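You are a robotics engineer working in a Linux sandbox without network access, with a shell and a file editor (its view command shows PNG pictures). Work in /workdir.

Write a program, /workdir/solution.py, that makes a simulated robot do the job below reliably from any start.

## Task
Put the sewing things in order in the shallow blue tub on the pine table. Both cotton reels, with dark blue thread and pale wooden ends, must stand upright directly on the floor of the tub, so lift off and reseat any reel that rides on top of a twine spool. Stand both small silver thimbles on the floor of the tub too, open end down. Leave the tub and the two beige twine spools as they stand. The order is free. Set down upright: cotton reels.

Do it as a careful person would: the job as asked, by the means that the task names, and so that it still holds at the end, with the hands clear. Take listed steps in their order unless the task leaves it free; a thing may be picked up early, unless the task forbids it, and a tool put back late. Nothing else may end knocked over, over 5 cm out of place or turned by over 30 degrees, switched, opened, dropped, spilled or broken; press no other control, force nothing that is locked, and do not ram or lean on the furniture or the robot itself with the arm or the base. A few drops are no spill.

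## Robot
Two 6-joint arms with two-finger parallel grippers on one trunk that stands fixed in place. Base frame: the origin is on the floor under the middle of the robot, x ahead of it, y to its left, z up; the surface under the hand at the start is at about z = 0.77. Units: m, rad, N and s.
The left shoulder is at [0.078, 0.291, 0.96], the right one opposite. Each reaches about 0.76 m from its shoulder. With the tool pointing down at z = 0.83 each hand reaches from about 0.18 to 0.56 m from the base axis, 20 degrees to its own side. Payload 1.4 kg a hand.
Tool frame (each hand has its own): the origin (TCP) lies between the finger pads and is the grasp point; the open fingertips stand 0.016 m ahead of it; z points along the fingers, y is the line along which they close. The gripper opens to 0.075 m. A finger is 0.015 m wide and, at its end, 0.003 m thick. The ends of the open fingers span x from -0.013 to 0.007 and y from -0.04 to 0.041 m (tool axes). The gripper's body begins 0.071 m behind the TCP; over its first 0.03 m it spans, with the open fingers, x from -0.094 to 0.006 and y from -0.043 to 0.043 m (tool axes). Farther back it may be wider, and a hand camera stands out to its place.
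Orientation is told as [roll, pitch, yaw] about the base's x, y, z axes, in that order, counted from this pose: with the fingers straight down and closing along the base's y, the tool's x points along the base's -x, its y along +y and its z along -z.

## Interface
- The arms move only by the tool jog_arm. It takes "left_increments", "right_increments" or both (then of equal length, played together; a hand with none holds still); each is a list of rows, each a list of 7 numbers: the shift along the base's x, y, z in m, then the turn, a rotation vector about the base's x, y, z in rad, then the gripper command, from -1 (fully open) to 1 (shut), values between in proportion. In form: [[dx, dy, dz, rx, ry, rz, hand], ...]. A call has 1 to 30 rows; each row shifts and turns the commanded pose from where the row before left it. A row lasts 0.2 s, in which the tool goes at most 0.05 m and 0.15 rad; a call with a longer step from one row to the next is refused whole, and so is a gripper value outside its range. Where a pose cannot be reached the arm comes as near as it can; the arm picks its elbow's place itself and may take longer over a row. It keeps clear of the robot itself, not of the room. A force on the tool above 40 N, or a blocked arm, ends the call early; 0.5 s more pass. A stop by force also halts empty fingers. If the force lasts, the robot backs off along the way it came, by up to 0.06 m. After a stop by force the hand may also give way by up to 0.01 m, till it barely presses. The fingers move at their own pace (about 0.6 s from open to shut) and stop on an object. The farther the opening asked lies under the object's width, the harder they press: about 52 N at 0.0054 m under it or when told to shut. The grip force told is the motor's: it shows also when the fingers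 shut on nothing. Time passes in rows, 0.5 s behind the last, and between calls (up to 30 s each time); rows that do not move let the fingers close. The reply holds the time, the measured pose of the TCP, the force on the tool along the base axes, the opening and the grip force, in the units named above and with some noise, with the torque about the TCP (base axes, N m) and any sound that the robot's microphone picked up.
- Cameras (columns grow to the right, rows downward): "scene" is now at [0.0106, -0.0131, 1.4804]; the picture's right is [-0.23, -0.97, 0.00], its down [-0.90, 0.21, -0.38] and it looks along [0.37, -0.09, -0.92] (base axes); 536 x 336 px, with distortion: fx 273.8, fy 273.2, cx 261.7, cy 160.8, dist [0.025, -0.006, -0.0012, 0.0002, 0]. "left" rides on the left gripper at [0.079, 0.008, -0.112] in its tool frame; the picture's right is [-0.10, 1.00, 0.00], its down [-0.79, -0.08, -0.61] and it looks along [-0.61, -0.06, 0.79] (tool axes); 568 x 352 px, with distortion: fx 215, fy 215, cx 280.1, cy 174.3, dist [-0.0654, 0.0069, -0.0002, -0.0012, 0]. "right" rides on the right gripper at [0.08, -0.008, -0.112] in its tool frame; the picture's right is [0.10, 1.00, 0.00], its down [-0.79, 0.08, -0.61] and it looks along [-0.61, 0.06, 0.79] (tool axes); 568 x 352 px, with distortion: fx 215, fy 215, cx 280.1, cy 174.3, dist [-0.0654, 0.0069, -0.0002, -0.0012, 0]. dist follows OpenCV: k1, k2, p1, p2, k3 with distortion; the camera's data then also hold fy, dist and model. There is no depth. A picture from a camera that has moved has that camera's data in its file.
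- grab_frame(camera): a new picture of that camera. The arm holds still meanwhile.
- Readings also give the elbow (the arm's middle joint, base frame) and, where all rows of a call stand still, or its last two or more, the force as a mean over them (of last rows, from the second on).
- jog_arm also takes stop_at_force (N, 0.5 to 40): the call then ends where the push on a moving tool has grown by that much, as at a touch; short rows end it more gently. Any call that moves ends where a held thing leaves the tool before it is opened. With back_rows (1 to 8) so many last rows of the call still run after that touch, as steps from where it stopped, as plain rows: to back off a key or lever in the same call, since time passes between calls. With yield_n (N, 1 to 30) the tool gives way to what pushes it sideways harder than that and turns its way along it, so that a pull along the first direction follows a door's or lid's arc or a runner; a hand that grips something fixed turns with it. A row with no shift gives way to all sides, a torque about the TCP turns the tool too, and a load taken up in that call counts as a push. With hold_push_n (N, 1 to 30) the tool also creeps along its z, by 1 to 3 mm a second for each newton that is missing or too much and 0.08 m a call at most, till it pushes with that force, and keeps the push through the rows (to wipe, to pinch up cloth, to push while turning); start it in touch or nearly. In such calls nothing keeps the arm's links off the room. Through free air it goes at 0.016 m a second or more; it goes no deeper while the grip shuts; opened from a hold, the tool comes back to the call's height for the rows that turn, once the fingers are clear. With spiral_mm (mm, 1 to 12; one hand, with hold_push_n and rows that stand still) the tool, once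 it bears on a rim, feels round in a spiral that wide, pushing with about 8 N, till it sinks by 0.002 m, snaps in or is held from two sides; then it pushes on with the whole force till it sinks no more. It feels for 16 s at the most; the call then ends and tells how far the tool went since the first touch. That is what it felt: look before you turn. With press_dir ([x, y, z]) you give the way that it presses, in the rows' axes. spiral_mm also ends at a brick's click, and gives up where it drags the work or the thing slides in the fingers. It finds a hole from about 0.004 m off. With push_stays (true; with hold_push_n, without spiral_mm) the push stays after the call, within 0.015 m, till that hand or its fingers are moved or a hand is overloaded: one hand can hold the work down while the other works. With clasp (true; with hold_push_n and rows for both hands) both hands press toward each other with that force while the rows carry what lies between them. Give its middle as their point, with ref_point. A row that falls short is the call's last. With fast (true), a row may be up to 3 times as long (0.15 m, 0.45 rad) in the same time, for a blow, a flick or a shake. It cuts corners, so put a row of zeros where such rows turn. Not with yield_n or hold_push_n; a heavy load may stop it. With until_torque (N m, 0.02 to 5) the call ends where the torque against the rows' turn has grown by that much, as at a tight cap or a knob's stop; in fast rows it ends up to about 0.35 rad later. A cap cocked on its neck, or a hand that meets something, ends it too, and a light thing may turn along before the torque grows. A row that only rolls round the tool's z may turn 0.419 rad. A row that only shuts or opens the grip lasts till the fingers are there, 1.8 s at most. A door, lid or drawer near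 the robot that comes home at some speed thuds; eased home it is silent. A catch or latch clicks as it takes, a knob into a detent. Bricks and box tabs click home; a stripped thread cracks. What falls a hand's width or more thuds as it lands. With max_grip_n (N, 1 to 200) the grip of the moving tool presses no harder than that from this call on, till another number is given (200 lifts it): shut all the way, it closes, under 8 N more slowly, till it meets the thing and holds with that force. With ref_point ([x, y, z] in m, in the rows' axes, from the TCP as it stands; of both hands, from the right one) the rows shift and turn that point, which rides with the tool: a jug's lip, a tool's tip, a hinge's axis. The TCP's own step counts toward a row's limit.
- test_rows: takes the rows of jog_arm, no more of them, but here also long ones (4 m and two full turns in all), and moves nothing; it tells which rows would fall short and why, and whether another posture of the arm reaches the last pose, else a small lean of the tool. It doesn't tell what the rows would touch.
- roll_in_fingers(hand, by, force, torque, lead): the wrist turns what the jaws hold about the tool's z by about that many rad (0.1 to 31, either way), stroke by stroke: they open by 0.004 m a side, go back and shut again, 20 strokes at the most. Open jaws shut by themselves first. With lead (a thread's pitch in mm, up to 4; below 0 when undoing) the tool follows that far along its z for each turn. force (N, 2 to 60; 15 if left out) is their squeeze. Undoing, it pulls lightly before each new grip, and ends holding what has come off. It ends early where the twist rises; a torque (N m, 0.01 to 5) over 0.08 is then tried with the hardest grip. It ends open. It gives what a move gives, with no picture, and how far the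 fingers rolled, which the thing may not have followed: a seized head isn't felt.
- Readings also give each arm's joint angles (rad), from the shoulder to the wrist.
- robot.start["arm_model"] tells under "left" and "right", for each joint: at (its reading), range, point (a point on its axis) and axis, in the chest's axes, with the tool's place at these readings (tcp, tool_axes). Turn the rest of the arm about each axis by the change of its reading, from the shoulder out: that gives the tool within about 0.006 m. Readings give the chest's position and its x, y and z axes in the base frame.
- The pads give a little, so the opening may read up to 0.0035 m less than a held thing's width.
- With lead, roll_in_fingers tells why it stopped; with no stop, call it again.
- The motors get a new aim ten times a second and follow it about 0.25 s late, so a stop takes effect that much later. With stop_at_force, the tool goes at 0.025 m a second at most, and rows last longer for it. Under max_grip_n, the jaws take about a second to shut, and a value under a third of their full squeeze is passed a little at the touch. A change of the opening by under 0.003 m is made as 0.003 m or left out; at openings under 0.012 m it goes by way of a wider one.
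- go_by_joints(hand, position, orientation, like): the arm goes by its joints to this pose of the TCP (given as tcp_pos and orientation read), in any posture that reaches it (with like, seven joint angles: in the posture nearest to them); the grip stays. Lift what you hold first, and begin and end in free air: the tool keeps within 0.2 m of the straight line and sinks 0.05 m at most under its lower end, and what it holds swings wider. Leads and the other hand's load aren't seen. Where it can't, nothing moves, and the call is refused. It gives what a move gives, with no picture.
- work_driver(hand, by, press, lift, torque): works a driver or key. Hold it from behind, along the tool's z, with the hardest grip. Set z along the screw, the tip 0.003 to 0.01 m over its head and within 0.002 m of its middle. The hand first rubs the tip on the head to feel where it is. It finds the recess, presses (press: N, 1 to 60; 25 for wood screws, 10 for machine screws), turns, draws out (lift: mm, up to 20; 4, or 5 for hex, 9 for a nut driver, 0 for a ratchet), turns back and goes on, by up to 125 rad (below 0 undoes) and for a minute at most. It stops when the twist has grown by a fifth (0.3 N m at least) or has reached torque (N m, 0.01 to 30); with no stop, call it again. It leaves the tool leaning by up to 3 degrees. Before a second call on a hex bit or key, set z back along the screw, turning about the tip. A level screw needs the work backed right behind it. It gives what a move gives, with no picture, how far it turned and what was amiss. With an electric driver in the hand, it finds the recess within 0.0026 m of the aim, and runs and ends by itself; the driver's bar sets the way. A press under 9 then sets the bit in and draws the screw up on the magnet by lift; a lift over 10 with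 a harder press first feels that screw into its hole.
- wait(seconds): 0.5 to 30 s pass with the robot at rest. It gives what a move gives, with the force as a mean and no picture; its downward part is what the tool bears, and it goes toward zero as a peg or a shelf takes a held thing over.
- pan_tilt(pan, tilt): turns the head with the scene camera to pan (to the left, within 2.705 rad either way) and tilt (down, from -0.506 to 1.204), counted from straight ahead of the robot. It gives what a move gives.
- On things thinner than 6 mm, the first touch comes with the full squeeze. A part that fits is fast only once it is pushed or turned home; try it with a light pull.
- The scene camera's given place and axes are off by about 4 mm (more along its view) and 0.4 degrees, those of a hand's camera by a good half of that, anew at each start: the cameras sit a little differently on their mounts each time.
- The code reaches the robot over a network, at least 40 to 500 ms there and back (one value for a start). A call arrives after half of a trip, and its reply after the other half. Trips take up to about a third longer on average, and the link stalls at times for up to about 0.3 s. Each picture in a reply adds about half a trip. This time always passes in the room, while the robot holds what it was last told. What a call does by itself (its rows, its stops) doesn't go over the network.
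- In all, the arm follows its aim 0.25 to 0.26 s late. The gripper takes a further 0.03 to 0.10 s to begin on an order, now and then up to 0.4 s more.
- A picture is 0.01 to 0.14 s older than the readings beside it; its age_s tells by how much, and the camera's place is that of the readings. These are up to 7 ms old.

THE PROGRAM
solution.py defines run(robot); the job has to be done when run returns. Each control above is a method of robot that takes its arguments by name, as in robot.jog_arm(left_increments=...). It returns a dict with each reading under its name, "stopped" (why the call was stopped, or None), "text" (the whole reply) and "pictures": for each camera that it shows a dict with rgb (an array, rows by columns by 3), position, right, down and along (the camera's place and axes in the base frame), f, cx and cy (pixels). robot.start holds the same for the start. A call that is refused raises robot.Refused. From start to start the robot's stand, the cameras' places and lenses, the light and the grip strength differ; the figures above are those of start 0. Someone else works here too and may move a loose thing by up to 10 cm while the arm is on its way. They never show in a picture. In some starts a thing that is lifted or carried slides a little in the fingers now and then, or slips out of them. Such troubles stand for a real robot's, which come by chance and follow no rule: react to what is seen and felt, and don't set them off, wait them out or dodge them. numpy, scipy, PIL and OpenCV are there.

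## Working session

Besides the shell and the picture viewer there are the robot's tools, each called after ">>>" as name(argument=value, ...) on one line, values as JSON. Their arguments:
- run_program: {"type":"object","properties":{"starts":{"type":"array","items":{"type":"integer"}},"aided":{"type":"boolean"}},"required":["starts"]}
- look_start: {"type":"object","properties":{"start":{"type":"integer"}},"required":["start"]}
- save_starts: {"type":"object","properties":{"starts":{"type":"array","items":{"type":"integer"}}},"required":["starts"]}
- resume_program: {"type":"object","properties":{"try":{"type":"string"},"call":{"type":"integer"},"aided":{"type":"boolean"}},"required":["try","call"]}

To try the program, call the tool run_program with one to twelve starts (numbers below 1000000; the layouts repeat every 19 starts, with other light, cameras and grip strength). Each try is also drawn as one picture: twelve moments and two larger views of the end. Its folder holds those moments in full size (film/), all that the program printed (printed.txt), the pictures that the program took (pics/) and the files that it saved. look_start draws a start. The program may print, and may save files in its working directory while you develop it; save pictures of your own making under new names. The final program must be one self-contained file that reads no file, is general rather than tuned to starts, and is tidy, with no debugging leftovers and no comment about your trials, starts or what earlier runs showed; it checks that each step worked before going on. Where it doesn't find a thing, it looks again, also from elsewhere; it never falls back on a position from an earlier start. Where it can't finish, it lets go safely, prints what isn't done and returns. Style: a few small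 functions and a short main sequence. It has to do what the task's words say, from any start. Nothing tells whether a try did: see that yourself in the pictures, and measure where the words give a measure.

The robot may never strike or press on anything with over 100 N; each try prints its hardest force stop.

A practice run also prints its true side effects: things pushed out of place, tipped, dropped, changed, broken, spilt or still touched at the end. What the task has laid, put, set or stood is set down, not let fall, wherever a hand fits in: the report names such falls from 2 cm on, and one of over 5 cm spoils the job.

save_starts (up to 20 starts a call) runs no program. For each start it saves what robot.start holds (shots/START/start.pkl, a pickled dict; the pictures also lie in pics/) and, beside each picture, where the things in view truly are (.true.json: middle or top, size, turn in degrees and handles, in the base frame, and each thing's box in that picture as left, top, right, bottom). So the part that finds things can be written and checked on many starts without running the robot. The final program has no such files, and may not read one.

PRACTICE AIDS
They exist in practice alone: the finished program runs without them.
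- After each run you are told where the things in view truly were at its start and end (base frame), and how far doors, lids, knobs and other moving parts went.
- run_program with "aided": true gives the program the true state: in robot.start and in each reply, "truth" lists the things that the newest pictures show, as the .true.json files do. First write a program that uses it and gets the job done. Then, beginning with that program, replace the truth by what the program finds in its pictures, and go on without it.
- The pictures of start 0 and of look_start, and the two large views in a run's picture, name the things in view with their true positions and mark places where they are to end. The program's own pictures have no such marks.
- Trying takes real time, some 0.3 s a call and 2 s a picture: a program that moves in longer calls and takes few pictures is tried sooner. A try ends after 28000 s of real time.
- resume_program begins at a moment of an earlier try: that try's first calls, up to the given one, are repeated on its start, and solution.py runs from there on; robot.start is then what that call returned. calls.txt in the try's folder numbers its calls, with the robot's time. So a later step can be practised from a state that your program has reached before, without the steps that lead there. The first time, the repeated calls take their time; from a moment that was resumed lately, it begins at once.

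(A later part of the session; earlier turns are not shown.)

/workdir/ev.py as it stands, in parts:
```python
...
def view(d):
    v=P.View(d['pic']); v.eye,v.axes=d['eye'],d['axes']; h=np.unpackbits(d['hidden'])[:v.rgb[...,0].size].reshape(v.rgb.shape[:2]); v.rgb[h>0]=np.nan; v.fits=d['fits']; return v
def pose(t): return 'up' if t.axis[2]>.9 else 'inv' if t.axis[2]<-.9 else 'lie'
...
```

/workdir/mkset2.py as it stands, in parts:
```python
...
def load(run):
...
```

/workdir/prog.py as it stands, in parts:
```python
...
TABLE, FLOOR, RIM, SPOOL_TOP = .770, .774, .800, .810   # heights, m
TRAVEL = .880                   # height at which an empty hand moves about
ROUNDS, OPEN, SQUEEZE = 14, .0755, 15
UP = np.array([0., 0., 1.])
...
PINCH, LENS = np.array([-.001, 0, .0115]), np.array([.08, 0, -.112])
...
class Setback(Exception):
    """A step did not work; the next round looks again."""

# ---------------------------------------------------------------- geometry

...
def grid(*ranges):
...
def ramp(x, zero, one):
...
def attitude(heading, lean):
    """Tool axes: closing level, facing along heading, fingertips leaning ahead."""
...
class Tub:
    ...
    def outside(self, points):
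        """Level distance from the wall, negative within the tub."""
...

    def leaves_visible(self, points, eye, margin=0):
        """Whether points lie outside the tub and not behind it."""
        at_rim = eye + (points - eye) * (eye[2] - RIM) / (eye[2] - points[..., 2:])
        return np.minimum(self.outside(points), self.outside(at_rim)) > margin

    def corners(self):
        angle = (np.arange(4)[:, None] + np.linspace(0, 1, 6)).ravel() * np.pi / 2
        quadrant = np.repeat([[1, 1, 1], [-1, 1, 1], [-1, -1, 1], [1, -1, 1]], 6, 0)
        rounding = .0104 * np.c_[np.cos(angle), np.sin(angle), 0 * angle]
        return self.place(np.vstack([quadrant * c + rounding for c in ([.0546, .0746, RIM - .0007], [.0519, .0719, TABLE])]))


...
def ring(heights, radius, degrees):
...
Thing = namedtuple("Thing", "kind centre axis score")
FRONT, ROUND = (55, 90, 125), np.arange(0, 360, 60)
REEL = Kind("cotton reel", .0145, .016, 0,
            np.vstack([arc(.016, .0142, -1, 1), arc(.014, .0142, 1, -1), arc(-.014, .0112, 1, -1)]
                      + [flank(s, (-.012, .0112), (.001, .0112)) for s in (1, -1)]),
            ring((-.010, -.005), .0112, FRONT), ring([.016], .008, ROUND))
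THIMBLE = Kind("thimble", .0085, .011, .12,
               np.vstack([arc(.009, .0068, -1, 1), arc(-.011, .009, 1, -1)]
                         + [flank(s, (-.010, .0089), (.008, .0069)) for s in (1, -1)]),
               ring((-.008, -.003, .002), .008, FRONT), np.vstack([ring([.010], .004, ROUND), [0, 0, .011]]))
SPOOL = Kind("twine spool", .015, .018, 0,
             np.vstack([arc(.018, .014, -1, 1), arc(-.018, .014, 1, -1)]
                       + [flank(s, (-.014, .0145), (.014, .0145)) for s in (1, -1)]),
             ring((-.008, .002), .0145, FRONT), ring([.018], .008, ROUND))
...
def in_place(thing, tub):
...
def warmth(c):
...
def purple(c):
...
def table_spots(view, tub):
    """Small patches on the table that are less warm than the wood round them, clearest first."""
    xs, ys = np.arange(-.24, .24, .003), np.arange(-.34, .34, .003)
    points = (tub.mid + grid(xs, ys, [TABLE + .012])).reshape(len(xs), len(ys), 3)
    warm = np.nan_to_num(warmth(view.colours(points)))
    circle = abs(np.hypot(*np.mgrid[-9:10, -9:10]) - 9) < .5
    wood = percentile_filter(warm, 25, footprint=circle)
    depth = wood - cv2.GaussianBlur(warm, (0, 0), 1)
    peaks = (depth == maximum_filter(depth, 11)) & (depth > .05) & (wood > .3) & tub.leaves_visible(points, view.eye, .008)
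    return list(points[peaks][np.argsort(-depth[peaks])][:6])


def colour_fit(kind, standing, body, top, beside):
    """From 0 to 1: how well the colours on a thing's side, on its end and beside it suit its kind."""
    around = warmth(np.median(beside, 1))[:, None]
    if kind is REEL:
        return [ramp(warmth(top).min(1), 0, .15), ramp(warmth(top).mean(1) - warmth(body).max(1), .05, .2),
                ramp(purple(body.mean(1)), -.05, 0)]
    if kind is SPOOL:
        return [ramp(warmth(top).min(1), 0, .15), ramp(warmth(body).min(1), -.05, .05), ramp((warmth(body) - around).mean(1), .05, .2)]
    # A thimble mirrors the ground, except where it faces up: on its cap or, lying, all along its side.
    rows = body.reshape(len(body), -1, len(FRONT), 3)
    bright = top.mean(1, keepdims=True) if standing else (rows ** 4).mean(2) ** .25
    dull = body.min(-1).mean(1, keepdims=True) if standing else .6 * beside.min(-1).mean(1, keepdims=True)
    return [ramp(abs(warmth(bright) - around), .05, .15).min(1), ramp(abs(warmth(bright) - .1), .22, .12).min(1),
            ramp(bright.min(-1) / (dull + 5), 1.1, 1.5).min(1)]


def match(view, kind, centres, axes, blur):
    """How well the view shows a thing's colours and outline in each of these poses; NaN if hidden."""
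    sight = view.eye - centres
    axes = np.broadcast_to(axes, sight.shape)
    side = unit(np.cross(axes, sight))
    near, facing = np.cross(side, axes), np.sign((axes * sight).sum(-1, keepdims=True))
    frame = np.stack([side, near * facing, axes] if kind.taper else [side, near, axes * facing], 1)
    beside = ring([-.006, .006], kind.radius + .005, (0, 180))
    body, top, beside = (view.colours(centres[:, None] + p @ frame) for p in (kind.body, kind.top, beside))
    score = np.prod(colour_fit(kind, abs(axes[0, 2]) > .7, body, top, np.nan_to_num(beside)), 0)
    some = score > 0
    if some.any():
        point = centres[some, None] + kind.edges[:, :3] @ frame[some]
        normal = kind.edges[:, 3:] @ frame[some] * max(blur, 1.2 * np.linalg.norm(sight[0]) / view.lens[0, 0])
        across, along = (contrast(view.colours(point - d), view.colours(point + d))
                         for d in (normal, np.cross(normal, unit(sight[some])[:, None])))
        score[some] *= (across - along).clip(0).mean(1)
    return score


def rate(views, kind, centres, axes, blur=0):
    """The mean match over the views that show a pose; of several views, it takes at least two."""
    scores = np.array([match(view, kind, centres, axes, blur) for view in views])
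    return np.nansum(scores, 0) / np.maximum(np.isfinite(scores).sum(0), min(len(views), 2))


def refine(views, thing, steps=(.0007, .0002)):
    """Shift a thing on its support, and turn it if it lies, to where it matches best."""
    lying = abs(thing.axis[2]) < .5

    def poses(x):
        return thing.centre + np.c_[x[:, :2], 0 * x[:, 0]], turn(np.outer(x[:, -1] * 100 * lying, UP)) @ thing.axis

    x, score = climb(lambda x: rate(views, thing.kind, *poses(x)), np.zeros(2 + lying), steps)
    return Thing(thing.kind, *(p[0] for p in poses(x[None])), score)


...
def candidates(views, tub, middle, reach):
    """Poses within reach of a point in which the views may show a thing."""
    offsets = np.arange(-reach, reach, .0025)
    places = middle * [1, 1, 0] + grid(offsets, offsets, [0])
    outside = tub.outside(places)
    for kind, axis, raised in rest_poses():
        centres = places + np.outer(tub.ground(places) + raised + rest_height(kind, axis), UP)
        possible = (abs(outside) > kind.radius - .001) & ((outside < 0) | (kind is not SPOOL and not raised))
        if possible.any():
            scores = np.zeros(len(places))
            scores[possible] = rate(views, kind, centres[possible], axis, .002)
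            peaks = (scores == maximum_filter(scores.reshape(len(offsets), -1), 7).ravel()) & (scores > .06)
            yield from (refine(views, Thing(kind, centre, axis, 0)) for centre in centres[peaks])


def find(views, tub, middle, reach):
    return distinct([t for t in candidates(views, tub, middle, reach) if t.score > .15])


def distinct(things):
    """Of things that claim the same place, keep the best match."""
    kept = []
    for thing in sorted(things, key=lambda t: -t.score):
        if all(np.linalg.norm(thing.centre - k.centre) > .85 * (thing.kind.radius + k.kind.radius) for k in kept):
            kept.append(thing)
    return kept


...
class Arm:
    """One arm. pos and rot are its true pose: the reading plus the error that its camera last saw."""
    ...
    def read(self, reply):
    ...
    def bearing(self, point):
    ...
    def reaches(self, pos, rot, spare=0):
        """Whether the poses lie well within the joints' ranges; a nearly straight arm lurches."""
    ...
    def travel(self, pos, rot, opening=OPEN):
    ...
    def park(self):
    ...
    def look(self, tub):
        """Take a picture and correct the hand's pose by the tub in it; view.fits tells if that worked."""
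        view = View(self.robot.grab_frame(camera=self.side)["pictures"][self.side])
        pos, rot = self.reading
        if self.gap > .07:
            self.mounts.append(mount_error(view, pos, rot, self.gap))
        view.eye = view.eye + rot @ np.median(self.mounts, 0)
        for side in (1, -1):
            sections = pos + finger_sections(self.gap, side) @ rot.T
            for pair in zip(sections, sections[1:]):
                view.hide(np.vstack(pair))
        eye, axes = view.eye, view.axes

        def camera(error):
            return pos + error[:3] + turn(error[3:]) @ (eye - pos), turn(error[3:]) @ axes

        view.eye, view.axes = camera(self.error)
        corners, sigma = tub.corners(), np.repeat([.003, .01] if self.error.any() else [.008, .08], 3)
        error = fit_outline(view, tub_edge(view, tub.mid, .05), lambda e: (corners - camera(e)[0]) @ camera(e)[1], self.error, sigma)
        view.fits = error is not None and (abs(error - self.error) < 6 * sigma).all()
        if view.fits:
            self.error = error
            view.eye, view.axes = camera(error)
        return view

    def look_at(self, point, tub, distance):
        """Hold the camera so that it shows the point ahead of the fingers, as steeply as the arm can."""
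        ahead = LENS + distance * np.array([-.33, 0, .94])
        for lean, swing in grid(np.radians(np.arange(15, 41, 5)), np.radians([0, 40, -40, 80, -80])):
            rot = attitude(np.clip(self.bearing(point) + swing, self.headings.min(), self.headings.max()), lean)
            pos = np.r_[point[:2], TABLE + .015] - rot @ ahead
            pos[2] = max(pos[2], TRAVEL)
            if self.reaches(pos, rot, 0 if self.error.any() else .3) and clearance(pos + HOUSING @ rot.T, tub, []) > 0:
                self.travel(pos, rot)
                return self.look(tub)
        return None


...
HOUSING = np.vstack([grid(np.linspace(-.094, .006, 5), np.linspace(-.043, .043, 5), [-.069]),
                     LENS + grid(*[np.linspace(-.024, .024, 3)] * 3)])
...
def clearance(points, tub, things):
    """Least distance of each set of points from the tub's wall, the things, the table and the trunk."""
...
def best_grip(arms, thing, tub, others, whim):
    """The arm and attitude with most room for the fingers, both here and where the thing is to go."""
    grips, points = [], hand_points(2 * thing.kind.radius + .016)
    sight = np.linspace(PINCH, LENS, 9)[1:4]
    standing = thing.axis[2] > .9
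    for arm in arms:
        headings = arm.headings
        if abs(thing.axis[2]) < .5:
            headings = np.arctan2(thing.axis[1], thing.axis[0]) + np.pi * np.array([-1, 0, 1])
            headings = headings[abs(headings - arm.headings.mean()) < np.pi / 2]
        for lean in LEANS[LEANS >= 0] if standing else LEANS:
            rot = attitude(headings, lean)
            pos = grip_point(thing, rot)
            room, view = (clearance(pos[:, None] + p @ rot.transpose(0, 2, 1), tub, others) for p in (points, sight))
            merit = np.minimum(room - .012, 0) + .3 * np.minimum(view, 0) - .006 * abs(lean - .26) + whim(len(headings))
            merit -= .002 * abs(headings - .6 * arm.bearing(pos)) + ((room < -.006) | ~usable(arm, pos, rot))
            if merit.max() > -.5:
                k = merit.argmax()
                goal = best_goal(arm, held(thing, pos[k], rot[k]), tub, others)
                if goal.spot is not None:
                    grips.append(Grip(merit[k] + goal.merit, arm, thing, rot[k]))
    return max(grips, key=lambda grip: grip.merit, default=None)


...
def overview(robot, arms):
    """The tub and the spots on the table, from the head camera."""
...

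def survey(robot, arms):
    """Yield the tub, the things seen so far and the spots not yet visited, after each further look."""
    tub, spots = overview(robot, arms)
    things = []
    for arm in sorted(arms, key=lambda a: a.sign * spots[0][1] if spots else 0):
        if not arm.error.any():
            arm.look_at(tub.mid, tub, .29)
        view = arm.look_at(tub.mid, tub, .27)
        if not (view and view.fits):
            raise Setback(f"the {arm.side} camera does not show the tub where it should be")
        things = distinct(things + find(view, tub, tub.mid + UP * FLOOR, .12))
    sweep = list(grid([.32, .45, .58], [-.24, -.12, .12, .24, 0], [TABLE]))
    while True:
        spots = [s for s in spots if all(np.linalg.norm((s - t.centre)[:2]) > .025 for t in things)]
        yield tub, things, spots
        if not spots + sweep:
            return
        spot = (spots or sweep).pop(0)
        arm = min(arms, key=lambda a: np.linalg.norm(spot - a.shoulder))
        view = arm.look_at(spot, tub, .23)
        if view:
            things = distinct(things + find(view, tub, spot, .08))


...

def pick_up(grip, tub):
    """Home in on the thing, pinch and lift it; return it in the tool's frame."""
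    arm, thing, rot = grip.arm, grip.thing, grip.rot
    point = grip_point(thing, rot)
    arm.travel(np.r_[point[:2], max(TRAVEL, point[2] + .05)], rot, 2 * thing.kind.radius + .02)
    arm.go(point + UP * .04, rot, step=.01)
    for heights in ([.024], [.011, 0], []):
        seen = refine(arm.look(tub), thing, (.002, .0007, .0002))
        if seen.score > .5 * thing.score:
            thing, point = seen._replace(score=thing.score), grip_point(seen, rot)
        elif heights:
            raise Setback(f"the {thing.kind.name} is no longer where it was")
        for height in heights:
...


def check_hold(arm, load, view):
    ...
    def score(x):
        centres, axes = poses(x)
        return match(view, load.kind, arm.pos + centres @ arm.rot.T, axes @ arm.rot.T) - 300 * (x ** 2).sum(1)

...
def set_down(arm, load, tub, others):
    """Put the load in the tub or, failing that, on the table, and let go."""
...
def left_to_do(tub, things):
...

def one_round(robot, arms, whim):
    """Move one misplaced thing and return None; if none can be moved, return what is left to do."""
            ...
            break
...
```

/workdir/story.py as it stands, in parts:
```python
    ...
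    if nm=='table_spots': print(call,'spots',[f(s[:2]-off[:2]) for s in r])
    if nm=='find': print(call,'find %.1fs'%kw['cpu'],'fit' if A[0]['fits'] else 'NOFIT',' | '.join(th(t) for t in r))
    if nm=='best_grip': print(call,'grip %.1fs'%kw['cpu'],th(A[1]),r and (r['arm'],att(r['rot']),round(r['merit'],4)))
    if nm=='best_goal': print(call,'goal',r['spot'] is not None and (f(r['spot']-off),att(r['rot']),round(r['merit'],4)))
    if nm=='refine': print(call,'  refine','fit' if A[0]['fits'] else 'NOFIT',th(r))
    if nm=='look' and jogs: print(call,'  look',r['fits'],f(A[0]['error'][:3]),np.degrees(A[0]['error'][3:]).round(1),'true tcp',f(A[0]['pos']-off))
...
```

```bash
cd /workdir; python - <<'E'
s=open('prog.py').read()
a=s.index("def colour_fit("); b=s.index("def match(")
s=s[:a]+'''def colour_fit(kind, standing, body, top, beside):
    """From 0 to 1: how well the colours on a thing's side, on its end and beside it suit its kind."""
    side, end, around = body.mean(1), top.mean(1), np.median(beside, 1)
    if kind is REEL:
        return [ramp(warmth(top).min(1), 0, .15), ramp(warmth(end) - warmth(side), .03, .12),
                ramp(purple(side), -.04, 0), ramp(purple(side) - purple(around), .02, .06)]
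    if kind is SPOOL:
        return [ramp(warmth(top).min(1), 0, .15), ramp(warmth(body).min(1), -.05, .05), ramp(warmth(side) - warmth(around), .05, .2)]
    # A thimble mirrors the ground, except where it faces up: on its cap or, lying, all along its side.
    streak = (body.reshape(len(body), -1, len(FRONT), 3) ** 4).mean(2) ** .25
    bright, dull = (end[None], side) if standing else (streak.transpose(1, 0, 2), around * .85)
    return [ramp(abs(warmth(bright) - warmth(around)), .05, .15).min(0), ramp(abs(warmth(bright) - .1), .22, .14).min(0),
            ramp(bright.min(-1) / (around.min(-1) + 5), .95, 1.25).min(0), ramp(bright.min(-1) / (dull.min(-1) + 5), 1.1, 1.5).min(0)]


'''+s[b:]
open('prog.py','w').write(s)
E
python ev.py runs/009_start0 runs/009_start5 runs/009_start7 runs/008_start0 runs/008_start7 | cut -c1-250 | head -52
```

```text
9_start0 2 4 4 2s reel-up 0.26 | spoo-up 0.00 (reel-lie 0.09) | spoo-up 0.36  FALSE thim-lie 0.12 [423 -36 782] thim-lie 0.08 [408 -55 778]
9_start0 3 6 6 3s reel-up 0.29 | spoo-up 0.00 | spoo-up 0.30  FALSE 
9_start0 3 3 3 0s thim-up 0.27 (thim-lie 0.17)  FALSE 
9_start0 3 3 3 0s thim-up 0.28 (thim-lie 0.16)  FALSE 
9_start0 3 3 3 0s reel-up 0.18 (thim-up 0.07)  FALSE 
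9_start0 4 6 6 3s thim-lie 0.19 (thim-up 0.11) | spoo-up 0.28 | spoo-up 0.30  FALSE reel-lie 0.19 [348 -59 784] thim-lie 0.08 [404 -50 778]
9_start0 4 3 3 1s thim-lie 0.22 (thim-up 0.13)  FALSE 
9_start0 4 3 2 1s reel-lie 0.28 (thim-up 0.06)  FALSE 
9_start0 4 3 3 0s reel-up 0.17 (reel-lie 0.07)  FALSE 
9_start5 2 4 4 2s reel-up 0.27 | spoo-up 0.00 (reel-lie 0.09) | spoo-up 0.40  FALSE thim-lie 0.09 [359 -82 782] thim-lie 0.08 [ 337 -100  778]
9_start5 3 6 6 2s reel-up 0.26 | spoo-up 0.32 | spoo-up 0.00 (reel-up 0.06)  FALSE 
9_start5 3 3 3 0s thim-up 0.29 (thim-lie 0.18)  FALSE 
9_start5 3 3 3 0s thim-up 0.30 (thim-lie 0.17)  FALSE 
9_start5 3 3 3 0s reel-up 0.17 (reel-lie 0.07)  FALSE 
9_start5 4 6 6 3s reel-lie 0.22 | thim-lie 0.20 (thim-up 0.11) | spoo-up 0.31 | spoo-up 0.29  FALSE thim-lie 0.10 [457 -15 782]
9_start5 4 3 3 0s thim-up 0.27 (thim-lie 0.16)  FALSE 
9_start5 4 3 3 0s reel-lie 0.20  FALSE 
9_start7 2 4 4 2s reel-up 0.25 | spoo-up 0.00 (reel-lie 0.10) | spoo-up 0.39  FALSE thim-lie 0.12 [406 -82 782] thim-up 0.08 [519 -27 781]
9_start7 3 6 6 2s reel-up 0.23 | spoo-up 0.33 | spoo-up 0.00 (reel-up 0.06)  FALSE 
9_start7 3 3 3 0s thim-up 0.31 (thim-inv 0.06)  FALSE 
9_start7 3 3 3 0s thim-up 0.31 (thim-lie 0.09)  FALSE 
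9_start7 3 3 3 0s reel-up 0.14 (reel-lie 0.07)  FALSE reel-lie 0.06 [ 354 -190  784]
9_start7 4 6 6 3s reel-lie 0.22 | thim-up 0.26 | thim-lie 0.11 (thim-up 0.11) | spoo-up 0.35 | spoo-up 0.27  FALSE thim-lie 0.12 [495 -20 782]
9_start7 4 3 3 0s thim-up 0.26 (thim-lie 0.12)  FALSE 
9_start7 4 3 3 1s reel-lie 0.29  FALSE 
8_start0 1 4 4 2s reel-up 0.28 | spoo-up 0.00 (reel-lie 0.09) | spoo-up 0.35  FALSE thim-lie 0.12 [423 -36 782] thim-lie 0.11 [407 -55 778]
8_start0 2 2 2 1s reel-up 0.34 (thim-up 0.09) | spoo-up 0.31 (thim-up 0.07) | spoo-up 0.34  FALSE reel-up 0.11 [456  54 826] reel-up 0.10 [455  90 826]
8_start0 3 2 2 1s reel-up 0.36 (thim-up 0.11) | reel-up 0.30 | spoo-up 0.31 (thim-lie 0.07) | spoo-up 0.35  FALSE reel-up 0.12 [455  55 826] reel-up 0.10 [454  89 826]
8_start0 4 2 2 1s reel-up 0.35 | reel-up 0.29 | thim-up 0.32 (thim-lie 0.12) | spoo-up 0.31 (thim-up 0.08) | spoo-up 0.33  FALSE reel-up 0.11 [410  32 826] reel-up 0.11 [453  87 826]
8_start0 5 2 2 1s reel-up 0.35 (thim-up 0.09) | reel-up 0.31 (thim-up 0.06) | thim-up 0.19 (thim-lie 0.10) | spoo-up 0.30 (thim-lie 0.08) | spoo-up 0.34  FALSE reel-up 0.12 [456  54 826] reel-up 0.11 [408  32 826]
8_start0 6 2 2 1s reel-up 0.33 (thim-up 0.08) | reel-up 0.31 | thim-up 0.19 (thim-lie 0.11) | spoo-up 0.30 (thim-lie 0.08) | spoo-up 0.35  FALSE reel-up 0.12 [456  54 826] reel-up 0.11 [406  34 826]
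8_start0 7 2 2 1s reel-up 0.35 (thim-up 0.09) | reel-up 0.29 | thim-up 0.20 (thim-lie 0.12) | spoo-up 0.31 (thim-lie 0.09) | spoo-up 0.34  FALSE reel-up 0.11 [453  57 826] reel-up 0.11 [406  34 826]
8_start0 8 2 2 1s reel-up 0.38 (thim-up 0.10) | reel-up 0.31 (thim-up 0.07) | thim-up 0.19 (thim-lie 0.11) | thim-up 0.28 (thim-lie 0.13) | spoo-up 0.31 (thim-lie 0.08) | spoo-up 0.34  FALSE reel-up 0.13 [454  57 826] reel-up 0.11 [406  34 826]
8_start0 9 2 2 1s reel-up 0.36 | reel-up 0.30 (thim-up 0.06) | thim-up 0.20 (thim-lie 0.12) | thim-up 0.31 (thim-lie 0.12) | spoo-up 0.30 (thim-lie 0.10) | spoo-up 0.36  FALSE reel-up 0.11 [406  34 826] reel-up 0.11 [454  58 826]
8_start0 10 2 2 1s reel-up 0.36 (thim-up 0.09) | reel-up 0.31 (thim-up 0.07) | thim-up 0.21 (thim-lie 0.11) | thim-up 0.31 (thim-lie 0.13) | spoo-up 0.30 (thim-lie 0.08) | spoo-up 0.35  FALSE reel-up 0.11 [454  57 826] reel-up 0.11 [406  34 826]
8_start0 11 2 2 1s reel-up 0.35 (thim-up 0.10) | reel-up 0.31 | thim-up 0.20 (thim-lie 0.12) | spoo-up 0.30 (thim-lie 0.08) | spoo-up 0.35  FALSE reel-up 0.12 [455  54 826] reel-up 0.11 [453  89 826]
8_start0 12 2 2 1s reel-up 0.35 (thim-up 0.08) | reel-up 0.32 (thim-up 0.08) | thim-up 0.18 (thim-lie 0.12) | thim-up 0.32 (thim-lie 0.12) | spoo-up 0.30 (thim-up 0.07) | spoo-up 0.34  FALSE reel-up 0.11 [452  88 826] reel-up 0.11 [453  58 826]
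8_start0 13 2 2 1s reel-up 0.35 (thim-up 0.07) | reel-up 0.31 (thim-up 0.07) | thim-up 0.18 (thim-lie 0.11) | thim-up 0.29 (thim-lie 0.12) | spoo-up 0.29 (thim-lie 0.08) | spoo-up 0.33  FALSE reel-up 0.11 [455  55 826] reel-up 0.10 [453  89 826]
8_start0 14 2 2 1s reel-up 0.37 (thim-up 0.08) | reel-up 0.30 (thim-up 0.07) | thim-up 0.21 (thim-lie 0.12) | spoo-up 0.30 (thim-lie 0.09) | spoo-up 0.35  FALSE reel-up 0.12 [453  88 826] reel-up 0.11 [453  57 826]
8_start7 1 4 4 2s reel-up 0.26 | spoo-up 0.00 (reel-lie 0.10) | spoo-up 0.39  FALSE thim-lie 0.12 [407 -82 782] thim-up 0.11 [405  81 781]
8_start7 2 2 2 1s reel-up 0.39 (spoo-up 0.10) | spoo-up 0.23 | spoo-up 0.41  FALSE reel-up 0.17 [454   4 826] reel-up 0.13 [456  39 826]
8_start7 3 2 2 1s reel-up 0.38 | spoo-up 0.26 | spoo-up 0.40  FALSE reel-up 0.16 [454   5 826] reel-up 0.13 [454  37 826]
8_start7 4 2 2 1s reel-up 0.38 | spoo-up 0.32 | spoo-up 0.41  FALSE reel-up 0.16 [453   4 826] reel-up 0.13 [457  39 826]
8_start7 5 2 2 1s reel-up 0.38 | spoo-up 0.24 | spoo-up 0.41  FALSE thim-lie 0.16 [410 -79 782] reel-up 0.16 [454  12 826]
8_start7 6 2 2 1s reel-up 0.38 | spoo-up 0.26 | spoo-up 0.40  FALSE reel-up 0.17 [455  14 826] thim-lie 0.16 [409 -79 782]
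8_start7 7 2 2 1s reel-up 0.40 | spoo-up 0.26 | spoo-up 0.40  FALSE reel-up 0.17 [454  13 826] thim-lie 0.15 [410 -78 782]
8_start7 8 2 2 1s reel-up 0.39 | spoo-up 0.27 (thim-lie 0.07) | spoo-up 0.39  FALSE reel-up 0.17 [463  29 826] reel-up 0.12 [464  60 826]
8_start7 9 2 2 1s reel-up 0.39 | spoo-up 0.25 | spoo-up 0.37  FALSE reel-up 0.17 [462  29 826] reel-up 0.13 [464  59 826]
8_start7 10 2 2 1s reel-up 0.40 | spoo-up 0.22 (thim-lie 0.06) | spoo-up 0.38  FALSE reel-up 0.16 [463  28 826] reel-up 0.13 [462  57 826]
8_start7 11 2 2 1s reel-up 0.41 | spoo-up 0.27 | spoo-up 0.38  FALSE reel-up 0.17 [462  29 826] reel-up 0.14 [464  59 826]
8_start7 12 2 2 1s reel-up 0.40 | spoo-up 0.27 (thim-lie 0.06) | spoo-up 0.38  FALSE reel-up 0.16 [462  29 826] reel-up 0.13 [464  60 826]
8_start7 13 2 2 1s reel-up 0.40 | spoo-up 0.27 (thim-lie 0.07) | spoo-up 0.37  FALSE reel-up 0.17 [462  29 826] reel-up 0.13 [464  59 826]
```

```bash
cd /workdir; python - <<'E'
s=open('prog.py').read()
a=s.index("def rate("); b=s.index("def refine(")
s=s[:a]+'''def rate(views, kind, centres, axes, blur=0):
    """The match over the views that show a pose; what only one of several views supports counts little."""
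    roots = np.sqrt([match(view, kind, centres, axes, blur) for view in views])
    return (np.nansum(roots, 0) / np.maximum(np.isfinite(roots).sum(0), min(len(views), 2))) ** 2


'''+s[b:]
s=s.replace("& (scores > .06)","& (scores > .03)")
open('prog.py','w').write(s)
E
python ev.py runs/009_start0 runs/009_start5 runs/009_start7 runs/008_start0 runs/008_start7 | cut -c1-250 | awk 'NR<31 || NR%3==0'
```

```text
9_start0 2 4 4 2s reel-up 0.26 | spoo-up 0.00 (thim-up 0.07) | spoo-up 0.36  FALSE thim-lie 0.06 [528 103 778] thim-lie 0.06 [423 -36 782]
9_start0 3 6 6 2s reel-up 0.29 | spoo-up 0.00 | spoo-up 0.29  FALSE thim-lie 0.04 [403 -54 778]
9_start0 3 3 3 0s thim-up 0.27 (thim-lie 0.17)  FALSE 
9_start0 3 3 3 0s thim-up 0.28 (thim-lie 0.16)  FALSE 
9_start0 3 3 3 0s reel-up 0.18 (thim-up 0.07)  FALSE 
9_start0 4 6 6 3s thim-lie 0.17 (thim-up 0.09) | spoo-up 0.27 | spoo-up 0.29 (thim-up 0.04)  FALSE reel-lie 0.19 [348 -59 784] thim-lie 0.08 [404 -50 778]
9_start0 4 3 3 1s thim-lie 0.22 (thim-up 0.12)  FALSE 
9_start0 4 3 2 1s reel-lie 0.28 (thim-up 0.05)  FALSE 
9_start0 4 3 3 0s reel-up 0.17 (reel-lie 0.06)  FALSE 
9_start5 2 4 4 2s reel-up 0.27 | spoo-up 0.00 (reel-lie 0.05) | spoo-up 0.40  FALSE thim-lie 0.08 [359 -82 782] thim-lie 0.07 [476  54 778]
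9_start5 3 6 6 2s reel-up 0.26 | spoo-up 0.32 | spoo-up 0.00  FALSE thim-lie 0.04 [354 -76 782]
9_start5 3 3 3 0s thim-up 0.29 (thim-lie 0.17)  FALSE 
9_start5 3 3 3 0s thim-up 0.30 (thim-lie 0.17)  FALSE 
9_start5 3 3 3 0s reel-up 0.17 (reel-lie 0.05)  FALSE 
9_start5 4 6 6 3s reel-lie 0.22 | thim-lie 0.19 (thim-up 0.09) | spoo-up 0.31 | spoo-up 0.29  FALSE thim-lie 0.09 [457 -15 782] thim-lie 0.04 [ 361 -103  778]
9_start5 4 3 3 0s thim-up 0.27 (thim-lie 0.15)  FALSE 
9_start5 4 3 3 0s reel-lie 0.20  FALSE 
9_start7 2 4 4 2s reel-up 0.25 | spoo-up 0.00 (reel-lie 0.10) | spoo-up 0.39  FALSE thim-lie 0.09 [394  80 778] thim-up 0.08 [519 -27 781]
9_start7 3 6 6 2s reel-up 0.23 | spoo-up 0.33 | spoo-up 0.00  FALSE thim-up 0.04 [522  55 781]
9_start7 3 3 3 0s thim-up 0.31 (thim-inv 0.04)  FALSE 
9_start7 3 3 3 0s thim-up 0.31 (thim-lie 0.10)  FALSE 
9_start7 3 3 3 0s reel-up 0.14 (reel-lie 0.06)  FALSE reel-lie 0.06 [ 346 -181  784]
9_start7 4 6 6 3s reel-lie 0.22 | thim-up 0.26 (reel-up 0.05) | thim-lie 0.09 (thim-up 0.09) | spoo-up 0.34 | spoo-up 0.27  FALSE thim-lie 0.10 [495 -20 782]
9_start7 4 3 3 0s thim-up 0.26 (thim-lie 0.12)  FALSE 
9_start7 4 3 3 1s reel-lie 0.28 (thim-lie 0.05)  FALSE 
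8_start0 1 4 4 2s reel-up 0.27 | spoo-up 0.00 (thim-up 0.06) | spoo-up 0.35  FALSE thim-lie 0.09 [386 -53 778] thim-lie 0.07 [407 -55 778]
8_start0 2 2 2 1s reel-up 0.34 (thim-up 0.08) | spoo-up 0.31 (thim-up 0.06) | spoo-up 0.34  FALSE thim-up 0.08 [519 117 781] reel-up 0.06 [456  54 826]
8_start0 3 2 2 1s reel-up 0.36 (thim-up 0.11) | reel-up 0.30 (thim-up 0.05) | spoo-up 0.31 (thim-up 0.07) | spoo-up 0.35 (thim-up 0.04)  FALSE thim-lie 0.08 [527  60 778] thim-up 0.07 [519 117 781]
8_start0 4 2 2 1s reel-up 0.35 (thim-up 0.07) | reel-up 0.29 (thim-up 0.06) | thim-up 0.32 (thim-lie 0.11) | spoo-up 0.31 (thim-up 0.07) | spoo-up 0.33 (thim-up 0.04)  FALSE thim-lie 0.08 [527  47 778] thim-lie 0.07 [529 101 778]
8_start0 5 2 2 1s reel-up 0.35 (thim-up 0.09) | reel-up 0.31 (thim-up 0.05) | thim-up 0.19 (thim-lie 0.10) | spoo-up 0.30 (thim-up 0.07) | spoo-up 0.34 (thim-up 0.04)  FALSE thim-lie 0.07 [528  78 778] thim-lie 0.07 [527  48 778]
8_start0 8 2 2 1s reel-up 0.38 (thim-up 0.09) | reel-up 0.31 (thim-up 0.06) | thim-up 0.19 (thim-lie 0.11) | thim-up 0.28 (thim-lie 0.12) | spoo-up 0.31 (thim-up 0.07) | spoo-up 0.34 (thim-up 0.05)  FALSE thim-lie 0.07 [527  24 778] thim-lie 0.07 [52
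8_start0 11 2 2 1s reel-up 0.35 (thim-up 0.09) | reel-up 0.31 (thim-up 0.06) | thim-up 0.20 (thim-lie 0.12) | spoo-up 0.30 (thim-up 0.06) | spoo-up 0.35  FALSE thim-lie 0.08 [527 102 778] thim-lie 0.07 [525 120 778]
8_start0 14 2 2 1s reel-up 0.37 (thim-up 0.08) | reel-up 0.30 (thim-up 0.07) | thim-up 0.20 (thim-lie 0.11) | spoo-up 0.30 (thim-up 0.07) | spoo-up 0.35  FALSE thim-lie 0.08 [526  47 778] thim-lie 0.07 [526  88 778]
8_start7 3 2 2 1s reel-up 0.38 | spoo-up 0.26 | spoo-up 0.40  FALSE thim-up 0.08 [519 -23 781] reel-up 0.08 [454   5 826]
8_start7 6 2 2 1s reel-up 0.38 | spoo-up 0.26 | spoo-up 0.40  FALSE reel-up 0.09 [455  14 826] thim-up 0.08 [522   0 781]
8_start7 9 2 2 1s reel-up 0.39 | spoo-up 0.25 | spoo-up 0.37  FALSE reel-up 0.08 [462  29 826] thim-up 0.08 [527   0 781]
8_start7 12 2 2 1s reel-up 0.40 | spoo-up 0.27 (thim-lie 0.03) | spoo-up 0.38  FALSE reel-up 0.08 [462  29 826] thim-up 0.08 [525 -16 781]
```

```bash
cd /workdir; python - <<'E'
s=open('prog.py').read()
a=s.index("    streak = (body"); b=s.index("def match(")
s=s[:a]+'''    rows = body.reshape(len(body), 3, -1, 3).transpose(1, 2, 0, 3)
    bright, dull = (end[None], side) if standing else ((rows ** 6).mean(1) ** (1 / 6), rows.min(1))
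    return [ramp(abs(warmth(bright) - warmth(around)), .05, .15).min(0), ramp(abs(warmth(bright) - .1), .22, .14).min(0),
            ramp(bright.min(-1) / (around.min(-1) + 5), *((.95, 1.25) if standing else (.7, 1))).min(0), ramp(bright.min(-1) / (dull.min(-1) + 5), 1.1, 1.5).min(0)]


'''+s[b:]
s=s.replace("ring((-.008, -.003, .002), .008, FRONT)","ring((-.008, -.003, .002), .008, (40, 65, 90, 115, 140))")
open('prog.py','w').write(s)
E
python ev.py runs/009_start0 runs/009_start5 runs/009_start7 runs/008_start0 runs/008_start7 | cut -c1-250 | awk 'NR<31 || NR%4==0' | grep "thim"
```

```text
9_start0 2 4 4 3s reel-up 0.26 | spoo-up 0.00 (thim-up 0.07) | spoo-up 0.36  FALSE thim-lie 0.14 [524 -22 778] thim-lie 0.13 [525   8 778]
9_start0 3 6 6 3s reel-up 0.29 | spoo-up 0.00 | spoo-up 0.29  FALSE thim-lie 0.07 [522 -29 778] thim-lie 0.05 [524   0 778]
9_start0 3 3 3 1s thim-up 0.27 (thim-lie 0.17)  FALSE 
9_start0 3 3 3 1s thim-up 0.28 (thim-lie 0.16)  FALSE 
9_start0 3 3 3 1s reel-up 0.18 (thim-up 0.07)  FALSE 
9_start0 4 6 6 4s thim-lie 0.20 (thim-up 0.09) | spoo-up 0.27 | spoo-up 0.29 (thim-up 0.04)  FALSE reel-lie 0.19 [348 -59 784] thim-lie 0.09 [409 -48 778]
9_start0 4 3 3 1s thim-lie 0.21 (thim-up 0.12)  FALSE 
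9_start0 4 3 2 1s reel-lie 0.28 (thim-lie 0.11)  FALSE thim-lie 0.06 [ 455 -146  778]
9_start5 2 4 4 3s reel-up 0.27 | spoo-up 0.00 (reel-lie 0.05) | spoo-up 0.40 (thim-lie 0.03)  FALSE thim-lie 0.16 [473 -73 778] thim-lie 0.16 [473 -37 778]
9_start5 3 6 6 3s reel-up 0.26 | spoo-up 0.32 | spoo-up 0.00  FALSE thim-lie 0.08 [473 -45 778] thim-lie 0.08 [472 -74 778]
9_start5 3 3 3 1s thim-up 0.29 (thim-lie 0.17)  FALSE 
9_start5 3 3 3 0s thim-up 0.30 (thim-lie 0.17)  FALSE 
9_start5 4 6 6 4s reel-lie 0.22 (thim-lie 0.05) | thim-lie 0.21 (thim-up 0.09) | spoo-up 0.31 | spoo-up 0.29  FALSE thim-lie 0.10 [ 358 -101  778] thim-lie 0.08 [481  65 778]
9_start5 4 3 3 0s thim-up 0.27 (thim-lie 0.16)  FALSE 
9_start7 2 4 4 3s reel-up 0.25 | spoo-up 0.00 (reel-lie 0.10) | spoo-up 0.39  FALSE thim-lie 0.18 [406  82 778] thim-lie 0.16 [523  42 778]
9_start7 3 6 6 3s reel-up 0.23 | spoo-up 0.33 | spoo-up 0.00  FALSE thim-lie 0.05 [524  58 778] thim-lie 0.04 [524 -37 778]
9_start7 3 3 3 0s thim-up 0.31 (thim-lie 0.17)  FALSE 
9_start7 3 3 3 0s thim-up 0.31 (thim-lie 0.12)  FALSE 
9_start7 4 6 6 4s reel-lie 0.22 (thim-lie 0.10) | thim-up 0.26 (thim-lie 0.11) | thim-lie 0.17 (thim-up 0.09) | spoo-up 0.34 | spoo-up 0.27  FALSE thim-lie 0.05 [487 -10 782] thim-lie 0.05 [497 -23 782]
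9_start7 4 3 3 1s thim-up 0.26 (thim-lie 0.13)  FALSE 
9_start7 4 3 3 1s reel-lie 0.28 (thim-lie 0.08)  FALSE 
8_start0 1 4 4 3s reel-up 0.27 | spoo-up 0.00 (thim-up 0.06) | spoo-up 0.35  FALSE thim-lie 0.14 [524 -22 778] thim-lie 0.13 [525   8 778]
8_start0 2 2 2 2s reel-up 0.34 (thim-up 0.08) | spoo-up 0.31 (thim-up 0.06) | spoo-up 0.34  FALSE thim-lie 0.17 [523 -27 778] thim-lie 0.16 [525  66 778]
8_start0 3 2 2 2s reel-up 0.36 (thim-up 0.11) | reel-up 0.30 (thim-up 0.05) | spoo-up 0.31 (thim-up 0.07) | spoo-up 0.35 (thim-up 0.04)  FALSE thim-lie 0.17 [524  67 778] thim-lie 0.16 [523 -24 778]
8_start0 4 2 2 2s reel-up 0.35 (thim-up 0.08) | reel-up 0.29 (thim-up 0.06) | thim-up 0.32 (thim-lie 0.13) | spoo-up 0.31 (thim-up 0.07) | spoo-up 0.33 (thim-up 0.04)  FALSE thim-lie 0.17 [525  65 778] thim-lie 0.16 [524 -27 778]
8_start0 5 2 2 2s reel-up 0.35 (thim-up 0.09) | reel-up 0.31 (thim-up 0.05) | thim-up 0.19 (thim-lie 0.10) | spoo-up 0.30 (thim-up 0.07) | spoo-up 0.34 (thim-up 0.04)  FALSE thim-lie 0.16 [524 -26 778] thim-lie 0.16 [524  80 778]
8_start0 7 2 2 2s reel-up 0.35 (thim-up 0.09) | reel-up 0.29 (thim-up 0.05) | thim-up 0.19 (thim-lie 0.12) | spoo-up 0.31 (thim-up 0.07) | spoo-up 0.34 (thim-up 0.04)  FALSE thim-lie 0.17 [523 -18 778] thim-lie 0.17 [524  64 778]
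8_start0 11 2 2 2s reel-up 0.35 (thim-up 0.09) | reel-up 0.31 (thim-up 0.06) | thim-up 0.20 (thim-lie 0.12) | spoo-up 0.30 (thim-up 0.06) | spoo-up 0.35  FALSE thim-lie 0.17 [523  65 778] thim-lie 0.16 [522  79 778]
8_start7 1 4 4 3s reel-up 0.26 | spoo-up 0.00 (reel-lie 0.09) | spoo-up 0.39  FALSE thim-lie 0.19 [406  82 778] thim-lie 0.17 [523  55 778]
8_start7 5 2 2 2s reel-up 0.38 | spoo-up 0.24 | spoo-up 0.41  FALSE thim-lie 0.15 [525  56 778] thim-lie 0.14 [525 -35 778]
8_start7 9 2 2 2s reel-up 0.39 | spoo-up 0.25 (thim-lie 0.03) | spoo-up 0.37  FALSE thim-lie 0.16 [532  45 778] thim-lie 0.15 [533  81 778]
8_start7 13 2 2 2s reel-up 0.40 | spoo-up 0.27 (thim-lie 0.04) | spoo-up 0.37  FALSE thim-lie 0.16 [531  18 778] thim-lie 0.16 [533  80 778]
```

```bash
cd /workdir; python - <<'E'
s=open('prog.py').read()
def rep(a,b):
    global s
    assert s.count(a)==1,(s.count(a),a)
    s=s.replace(a,b)
def between(a,b,new):
    global s
    i=s.index(a); j=s.index(b,i) if b else len(s); s=s[:i]+new+s[j:]
between("    def leaves_visible","    def corners",'''    def hides(self, points, eye):
        """Whether the wall stands between the eye and the points."""
        at_rim = eye + (points - eye) * np.minimum((eye[2] - RIM) / (eye[2] - points[..., 2:]), 1)
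        return self.outside(points) * self.outside(at_rim) < 0

''')
rep("& tub.leaves_visible(points, view.eye, .008)","& (tub.outside(points) > .008) & ~tub.hides(points, view.eye)")
rep("    some = score > 0\n","    score[view.tub.hides(centres, view.eye)] = np.nan\n    some = score > 0\n")
rep("        view.fits = error is not None","        view.tub = tub\n        view.fits = error is not None")
between("def find(","def distinct(",'''def find(views, tub, middle, reach):
    """The things that the views show within reach of a point."""
    things = distinct([t for t in candidates(views, tub, middle, reach + .02) if t.score > .1])
    return [t for t in things if abs(t.centre - middle)[:2].max() < reach]


''')
between("    def look_at(","# ----------",'''    def look_round(self, point, tub, distance, swings):
        """Views of a point from several sides, each as steep as the arm can hold the camera."""
        ahead, views = LENS + distance * np.array([-.33, 0, .94]), []
        for heading in np.clip(self.bearing(point) + np.radians(swings), self.headings.min(), self.headings.max()):
            for rot in attitude(heading, np.radians(np.arange(15, 41, 5))):
                pos = np.maximum(np.r_[point[:2], TABLE + .015] - rot @ ahead, [-1, -1, TRAVEL])
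                if self.reaches(pos, rot, 0 if self.error.any() else .3) and clearance(pos + HOUSING @ rot.T, tub, []) > 0:
                    self.travel(pos, rot)
                    views.append(self.look(tub))
                    break
        return views


''')
between("def survey(","def pick_up(",'''def survey(robot, arms, thorough):
    """The tub and the things in and round it; if thorough, the whole table in reach is searched."""
    tub, spots = overview(robot, arms)
    views = [view for arm in arms for view in arm.look_round(tub.mid, tub, .28, (-25, 25)) if view.fits]
    if len(views) < 2:
        raise Setback("the hand cameras do not show the tub")
    seen = find(views, tub, tub.mid, .11)
    things = [t for t in seen if tub.outside(t.centre) < 0]
    spots += [t.centre for t in seen if tub.outside(t.centre) > 0]
    sweep = list(grid([.32, .44, .56], [-.24, -.12, 0, .12, .24], [TABLE])) if thorough else []
    for i, spot in enumerate(sorted(spots, key=lambda s: s[1]) + sweep):
        if i >= len(spots) and sum(t.kind is not SPOOL for t in things) >= 4:
            break
        if i >= len(spots) or all(np.linalg.norm((spot - t.centre)[:2]) > .02 for t in things):
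            arm = min(arms, key=lambda a: np.linalg.norm(spot - a.shoulder))
            views = arm.look_round(spot, tub, .23, (-35, 0, 35))
            things = distinct(things + (find(views, tub, spot, .035 if i < len(spots) else .065) if len(views) > 1 else []))
    return tub, [t for kind in (REEL, THIMBLE, SPOOL) for t in [t for t in things if t.kind is kind][:2]]


def obstacles(things, but):
    """What the hand must avoid; a raised reel stands on a spool."""
    hidden = [t.centre * [1, 1, 0] + UP * (FLOOR + SPOOL.half) for t in things if t.centre[2] > SPOOL_TOP]
    return [t for t in things if t is not but] + [Thing(SPOOL, centre, UP, 0) for centre in hidden]


''')
rep("refine(arm.look(tub), thing,","refine([arm.look(tub)], thing,")
rep("match(view, load.kind, arm.pos","rate([view], load.kind, arm.pos")
rep("(room < -.006)","(room < -.002)")
between("def one_round(",None,'''def move_one(arms, tub, things, whim):
    """Move a misplaced thing, the highest first; tell whether there was one that a hand could take."""
    misplaced = [t for t in things if t.kind is not SPOOL and not in_place(t, tub)]
    for thing in sorted(misplaced, key=lambda t: (-round(t.centre[2], 2), tub.outside(t.centre))):
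        others = obstacles(things, thing)
        grip = best_grip(arms, thing, tub, others, whim)
        if grip:
            set_down(grip.arm, pick_up(grip, tub), tub, others)
            return True
    return False


def run(robot):
    arms = left, right = Arm(robot, "left"), Arm(robot, "right")
    left.other, right.other = right, left
    chance, setbacks, stuck, undone = np.random.default_rng(0), 0, 0, ["the tub and the things were not found"]
    for rounds_left in range(ROUNDS, -1, -1):
        try:
            tub, things = survey(robot, arms, thorough=stuck > 1)
            undone = left_to_do(tub, things)
            if not undone or not rounds_left or stuck > 2:
                break
            stuck = 0 if move_one(arms, tub, things, lambda count: chance.normal(0, .0004 * setbacks, count)) else stuck + 1
        except Setback as setback:
            print("Trying again:", setback)
            setbacks += 1
    for arm in arms:
        arm.park()
    print("Not done: " + "; ".join(undone) if undone else "Done.")
''')
open('prog.py','w').write(s)
s=open('ev.py').read()
rep("v.fits=d['fits'];","v.fits=d['fits']; v.tub=P.Tub(d['tub']);")
open('ev.py','w').write(s)
s=open('story.py').read()
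rep("'find %.1fs'%kw['cpu'],'fit' if A[0]['fits'] else 'NOFIT'","'find %.1fs'%kw['cpu'],''.join('+' if v['fits'] else '-' for v in A[0])")
rep("'  refine','fit' if A[0]['fits']","'  refine','fit' if A[0][0]['fits']")
open('story.py','w').write(s)
E
python ev.py runs/009_start0 runs/009_start5 runs/009_start7 runs/008_start0 runs/008_start7 | cut -c1-250 | awk 'NR<31 || NR%4==0' | grep "spoo"; cat prog.py wrap.py > solution.py; python -c "import solution"
```

```text
9_start0 2 4 4 2s reel-up 0.26 | spoo-up 0.00 (thim-up 0.07) | spoo-up 0.36  FALSE thim-lie 0.08 [385 -52 778] thim-lie 0.05 [539  98 778]
9_start0 3 6 6 3s reel-up 0.29 | spoo-up 0.00 | spoo-up 0.29  FALSE thim-lie 0.07 [394 -53 778] thim-lie 0.06 [521 116 778]
9_start0 4 6 6 4s thim-lie 0.20 (thim-up 0.09) | spoo-up 0.27 | spoo-up 0.29 (thim-up 0.04)  FALSE reel-lie 0.19 [348 -59 784] thim-lie 0.06 [521 105 778]
9_start5 2 4 4 2s reel-up 0.27 | spoo-up 0.00 (reel-lie 0.05) | spoo-up 0.40 (thim-lie 0.03)  FALSE thim-lie 0.06 [336 -99 778] thim-up 0.05 [439 -81 785]
9_start5 3 6 6 4s reel-up 0.26 | spoo-up 0.32 | spoo-up 0.00  FALSE thim-lie 0.05 [ 349 -105  778] thim-lie 0.05 [ 386 -102  778]
9_start5 4 6 6 5s reel-lie 0.22 (thim-lie 0.05) | thim-lie 0.21 (thim-up 0.09) | spoo-up 0.31 | spoo-up 0.29  FALSE thim-lie 0.08 [ 359 -104  778] thim-lie 0.06 [445  -6 782]
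9_start7 2 4 4 2s reel-up 0.25 | spoo-up 0.00 (reel-lie 0.10) | spoo-up 0.39  FALSE reel-up 0.05 [338  24 786] thim-lie 0.05 [521  72 778]
9_start7 3 6 6 3s reel-up 0.23 | spoo-up 0.33 | spoo-up 0.00  FALSE thim-lie 0.08 [524  59 778] thim-lie 0.07 [ 404 -103  778]
9_start7 4 6 6 4s reel-lie 0.22 (thim-lie 0.10) | thim-up 0.26 (thim-lie 0.11) | thim-lie 0.17 (thim-up 0.09) | spoo-up 0.34 | spoo-up 0.27  FALSE thim-lie 0.06 [525  60 778] thim-lie 0.06 [ 404 -103  778]
8_start0 1 4 4 2s reel-up 0.27 | spoo-up 0.00 (thim-up 0.06) | spoo-up 0.35  FALSE thim-lie 0.11 [386 -52 778] thim-lie 0.05 [537  79 778]
8_start0 2 2 2 1s reel-up 0.34 (thim-up 0.08) | spoo-up 0.31 (thim-up 0.06) | spoo-up 0.34  FALSE reel-up 0.06 [456  54 826] reel-up 0.05 [455  90 826]
8_start0 3 2 2 1s reel-up 0.36 (thim-up 0.11) | reel-up 0.30 (thim-up 0.05) | spoo-up 0.31 (thim-up 0.07) | spoo-up 0.35 (thim-up 0.04)  FALSE reel-up 0.06 [455  55 826] reel-up 0.05 [454  89 826]
8_start0 4 2 2 1s reel-up 0.35 (thim-up 0.08) | reel-up 0.29 (thim-up 0.06) | thim-up 0.32 (thim-lie 0.13) | spoo-up 0.31 (thim-up 0.07) | spoo-up 0.33 (thim-up 0.04)  FALSE reel-up 0.05 [410  32 826] reel-up 0.05 [453  87 826]
8_start0 5 2 2 1s reel-up 0.35 (thim-up 0.09) | reel-up 0.31 (thim-up 0.05) | thim-up 0.19 (thim-lie 0.10) | spoo-up 0.30 (thim-up 0.07) | spoo-up 0.34 (thim-up 0.04)  FALSE reel-up 0.06 [456  54 826] reel-up 0.05 [408  32 826]
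8_start0 7 2 2 1s reel-up 0.35 (thim-up 0.09) | reel-up 0.29 (thim-up 0.05) | thim-up 0.19 (thim-lie 0.12) | spoo-up 0.31 (thim-up 0.07) | spoo-up 0.34 (thim-up 0.04)  FALSE reel-up 0.06 [453  57 826] reel-up 0.06 [406  34 826]
8_start0 11 2 2 1s reel-up 0.35 (thim-up 0.09) | reel-up 0.31 (thim-up 0.06) | thim-up 0.20 (thim-lie 0.12) | spoo-up 0.30 (thim-up 0.06) | spoo-up 0.35  FALSE reel-up 0.06 [455  54 826] reel-up 0.06 [453  89 826]
8_start7 1 4 4 2s reel-up 0.26 | spoo-up 0.00 (reel-lie 0.09) | spoo-up 0.39  FALSE reel-up 0.05 [338  24 786] thim-lie 0.05 [519  72 778]
8_start7 5 2 2 1s reel-up 0.38 | spoo-up 0.24 | spoo-up 0.41  FALSE thim-lie 0.08 [410 -79 782] reel-up 0.08 [454  12 826]
8_start7 9 2 2 1s reel-up 0.39 | spoo-up 0.25 (thim-lie 0.03) | spoo-up 0.37  FALSE reel-up 0.08 [462  29 826] reel-up 0.06 [464  59 826]
8_start7 13 2 2 1s reel-up 0.40 | spoo-up 0.27 (thim-lie 0.04) | spoo-up 0.37  FALSE reel-up 0.08 [462  29 826] reel-up 0.06 [464  59 826]
```

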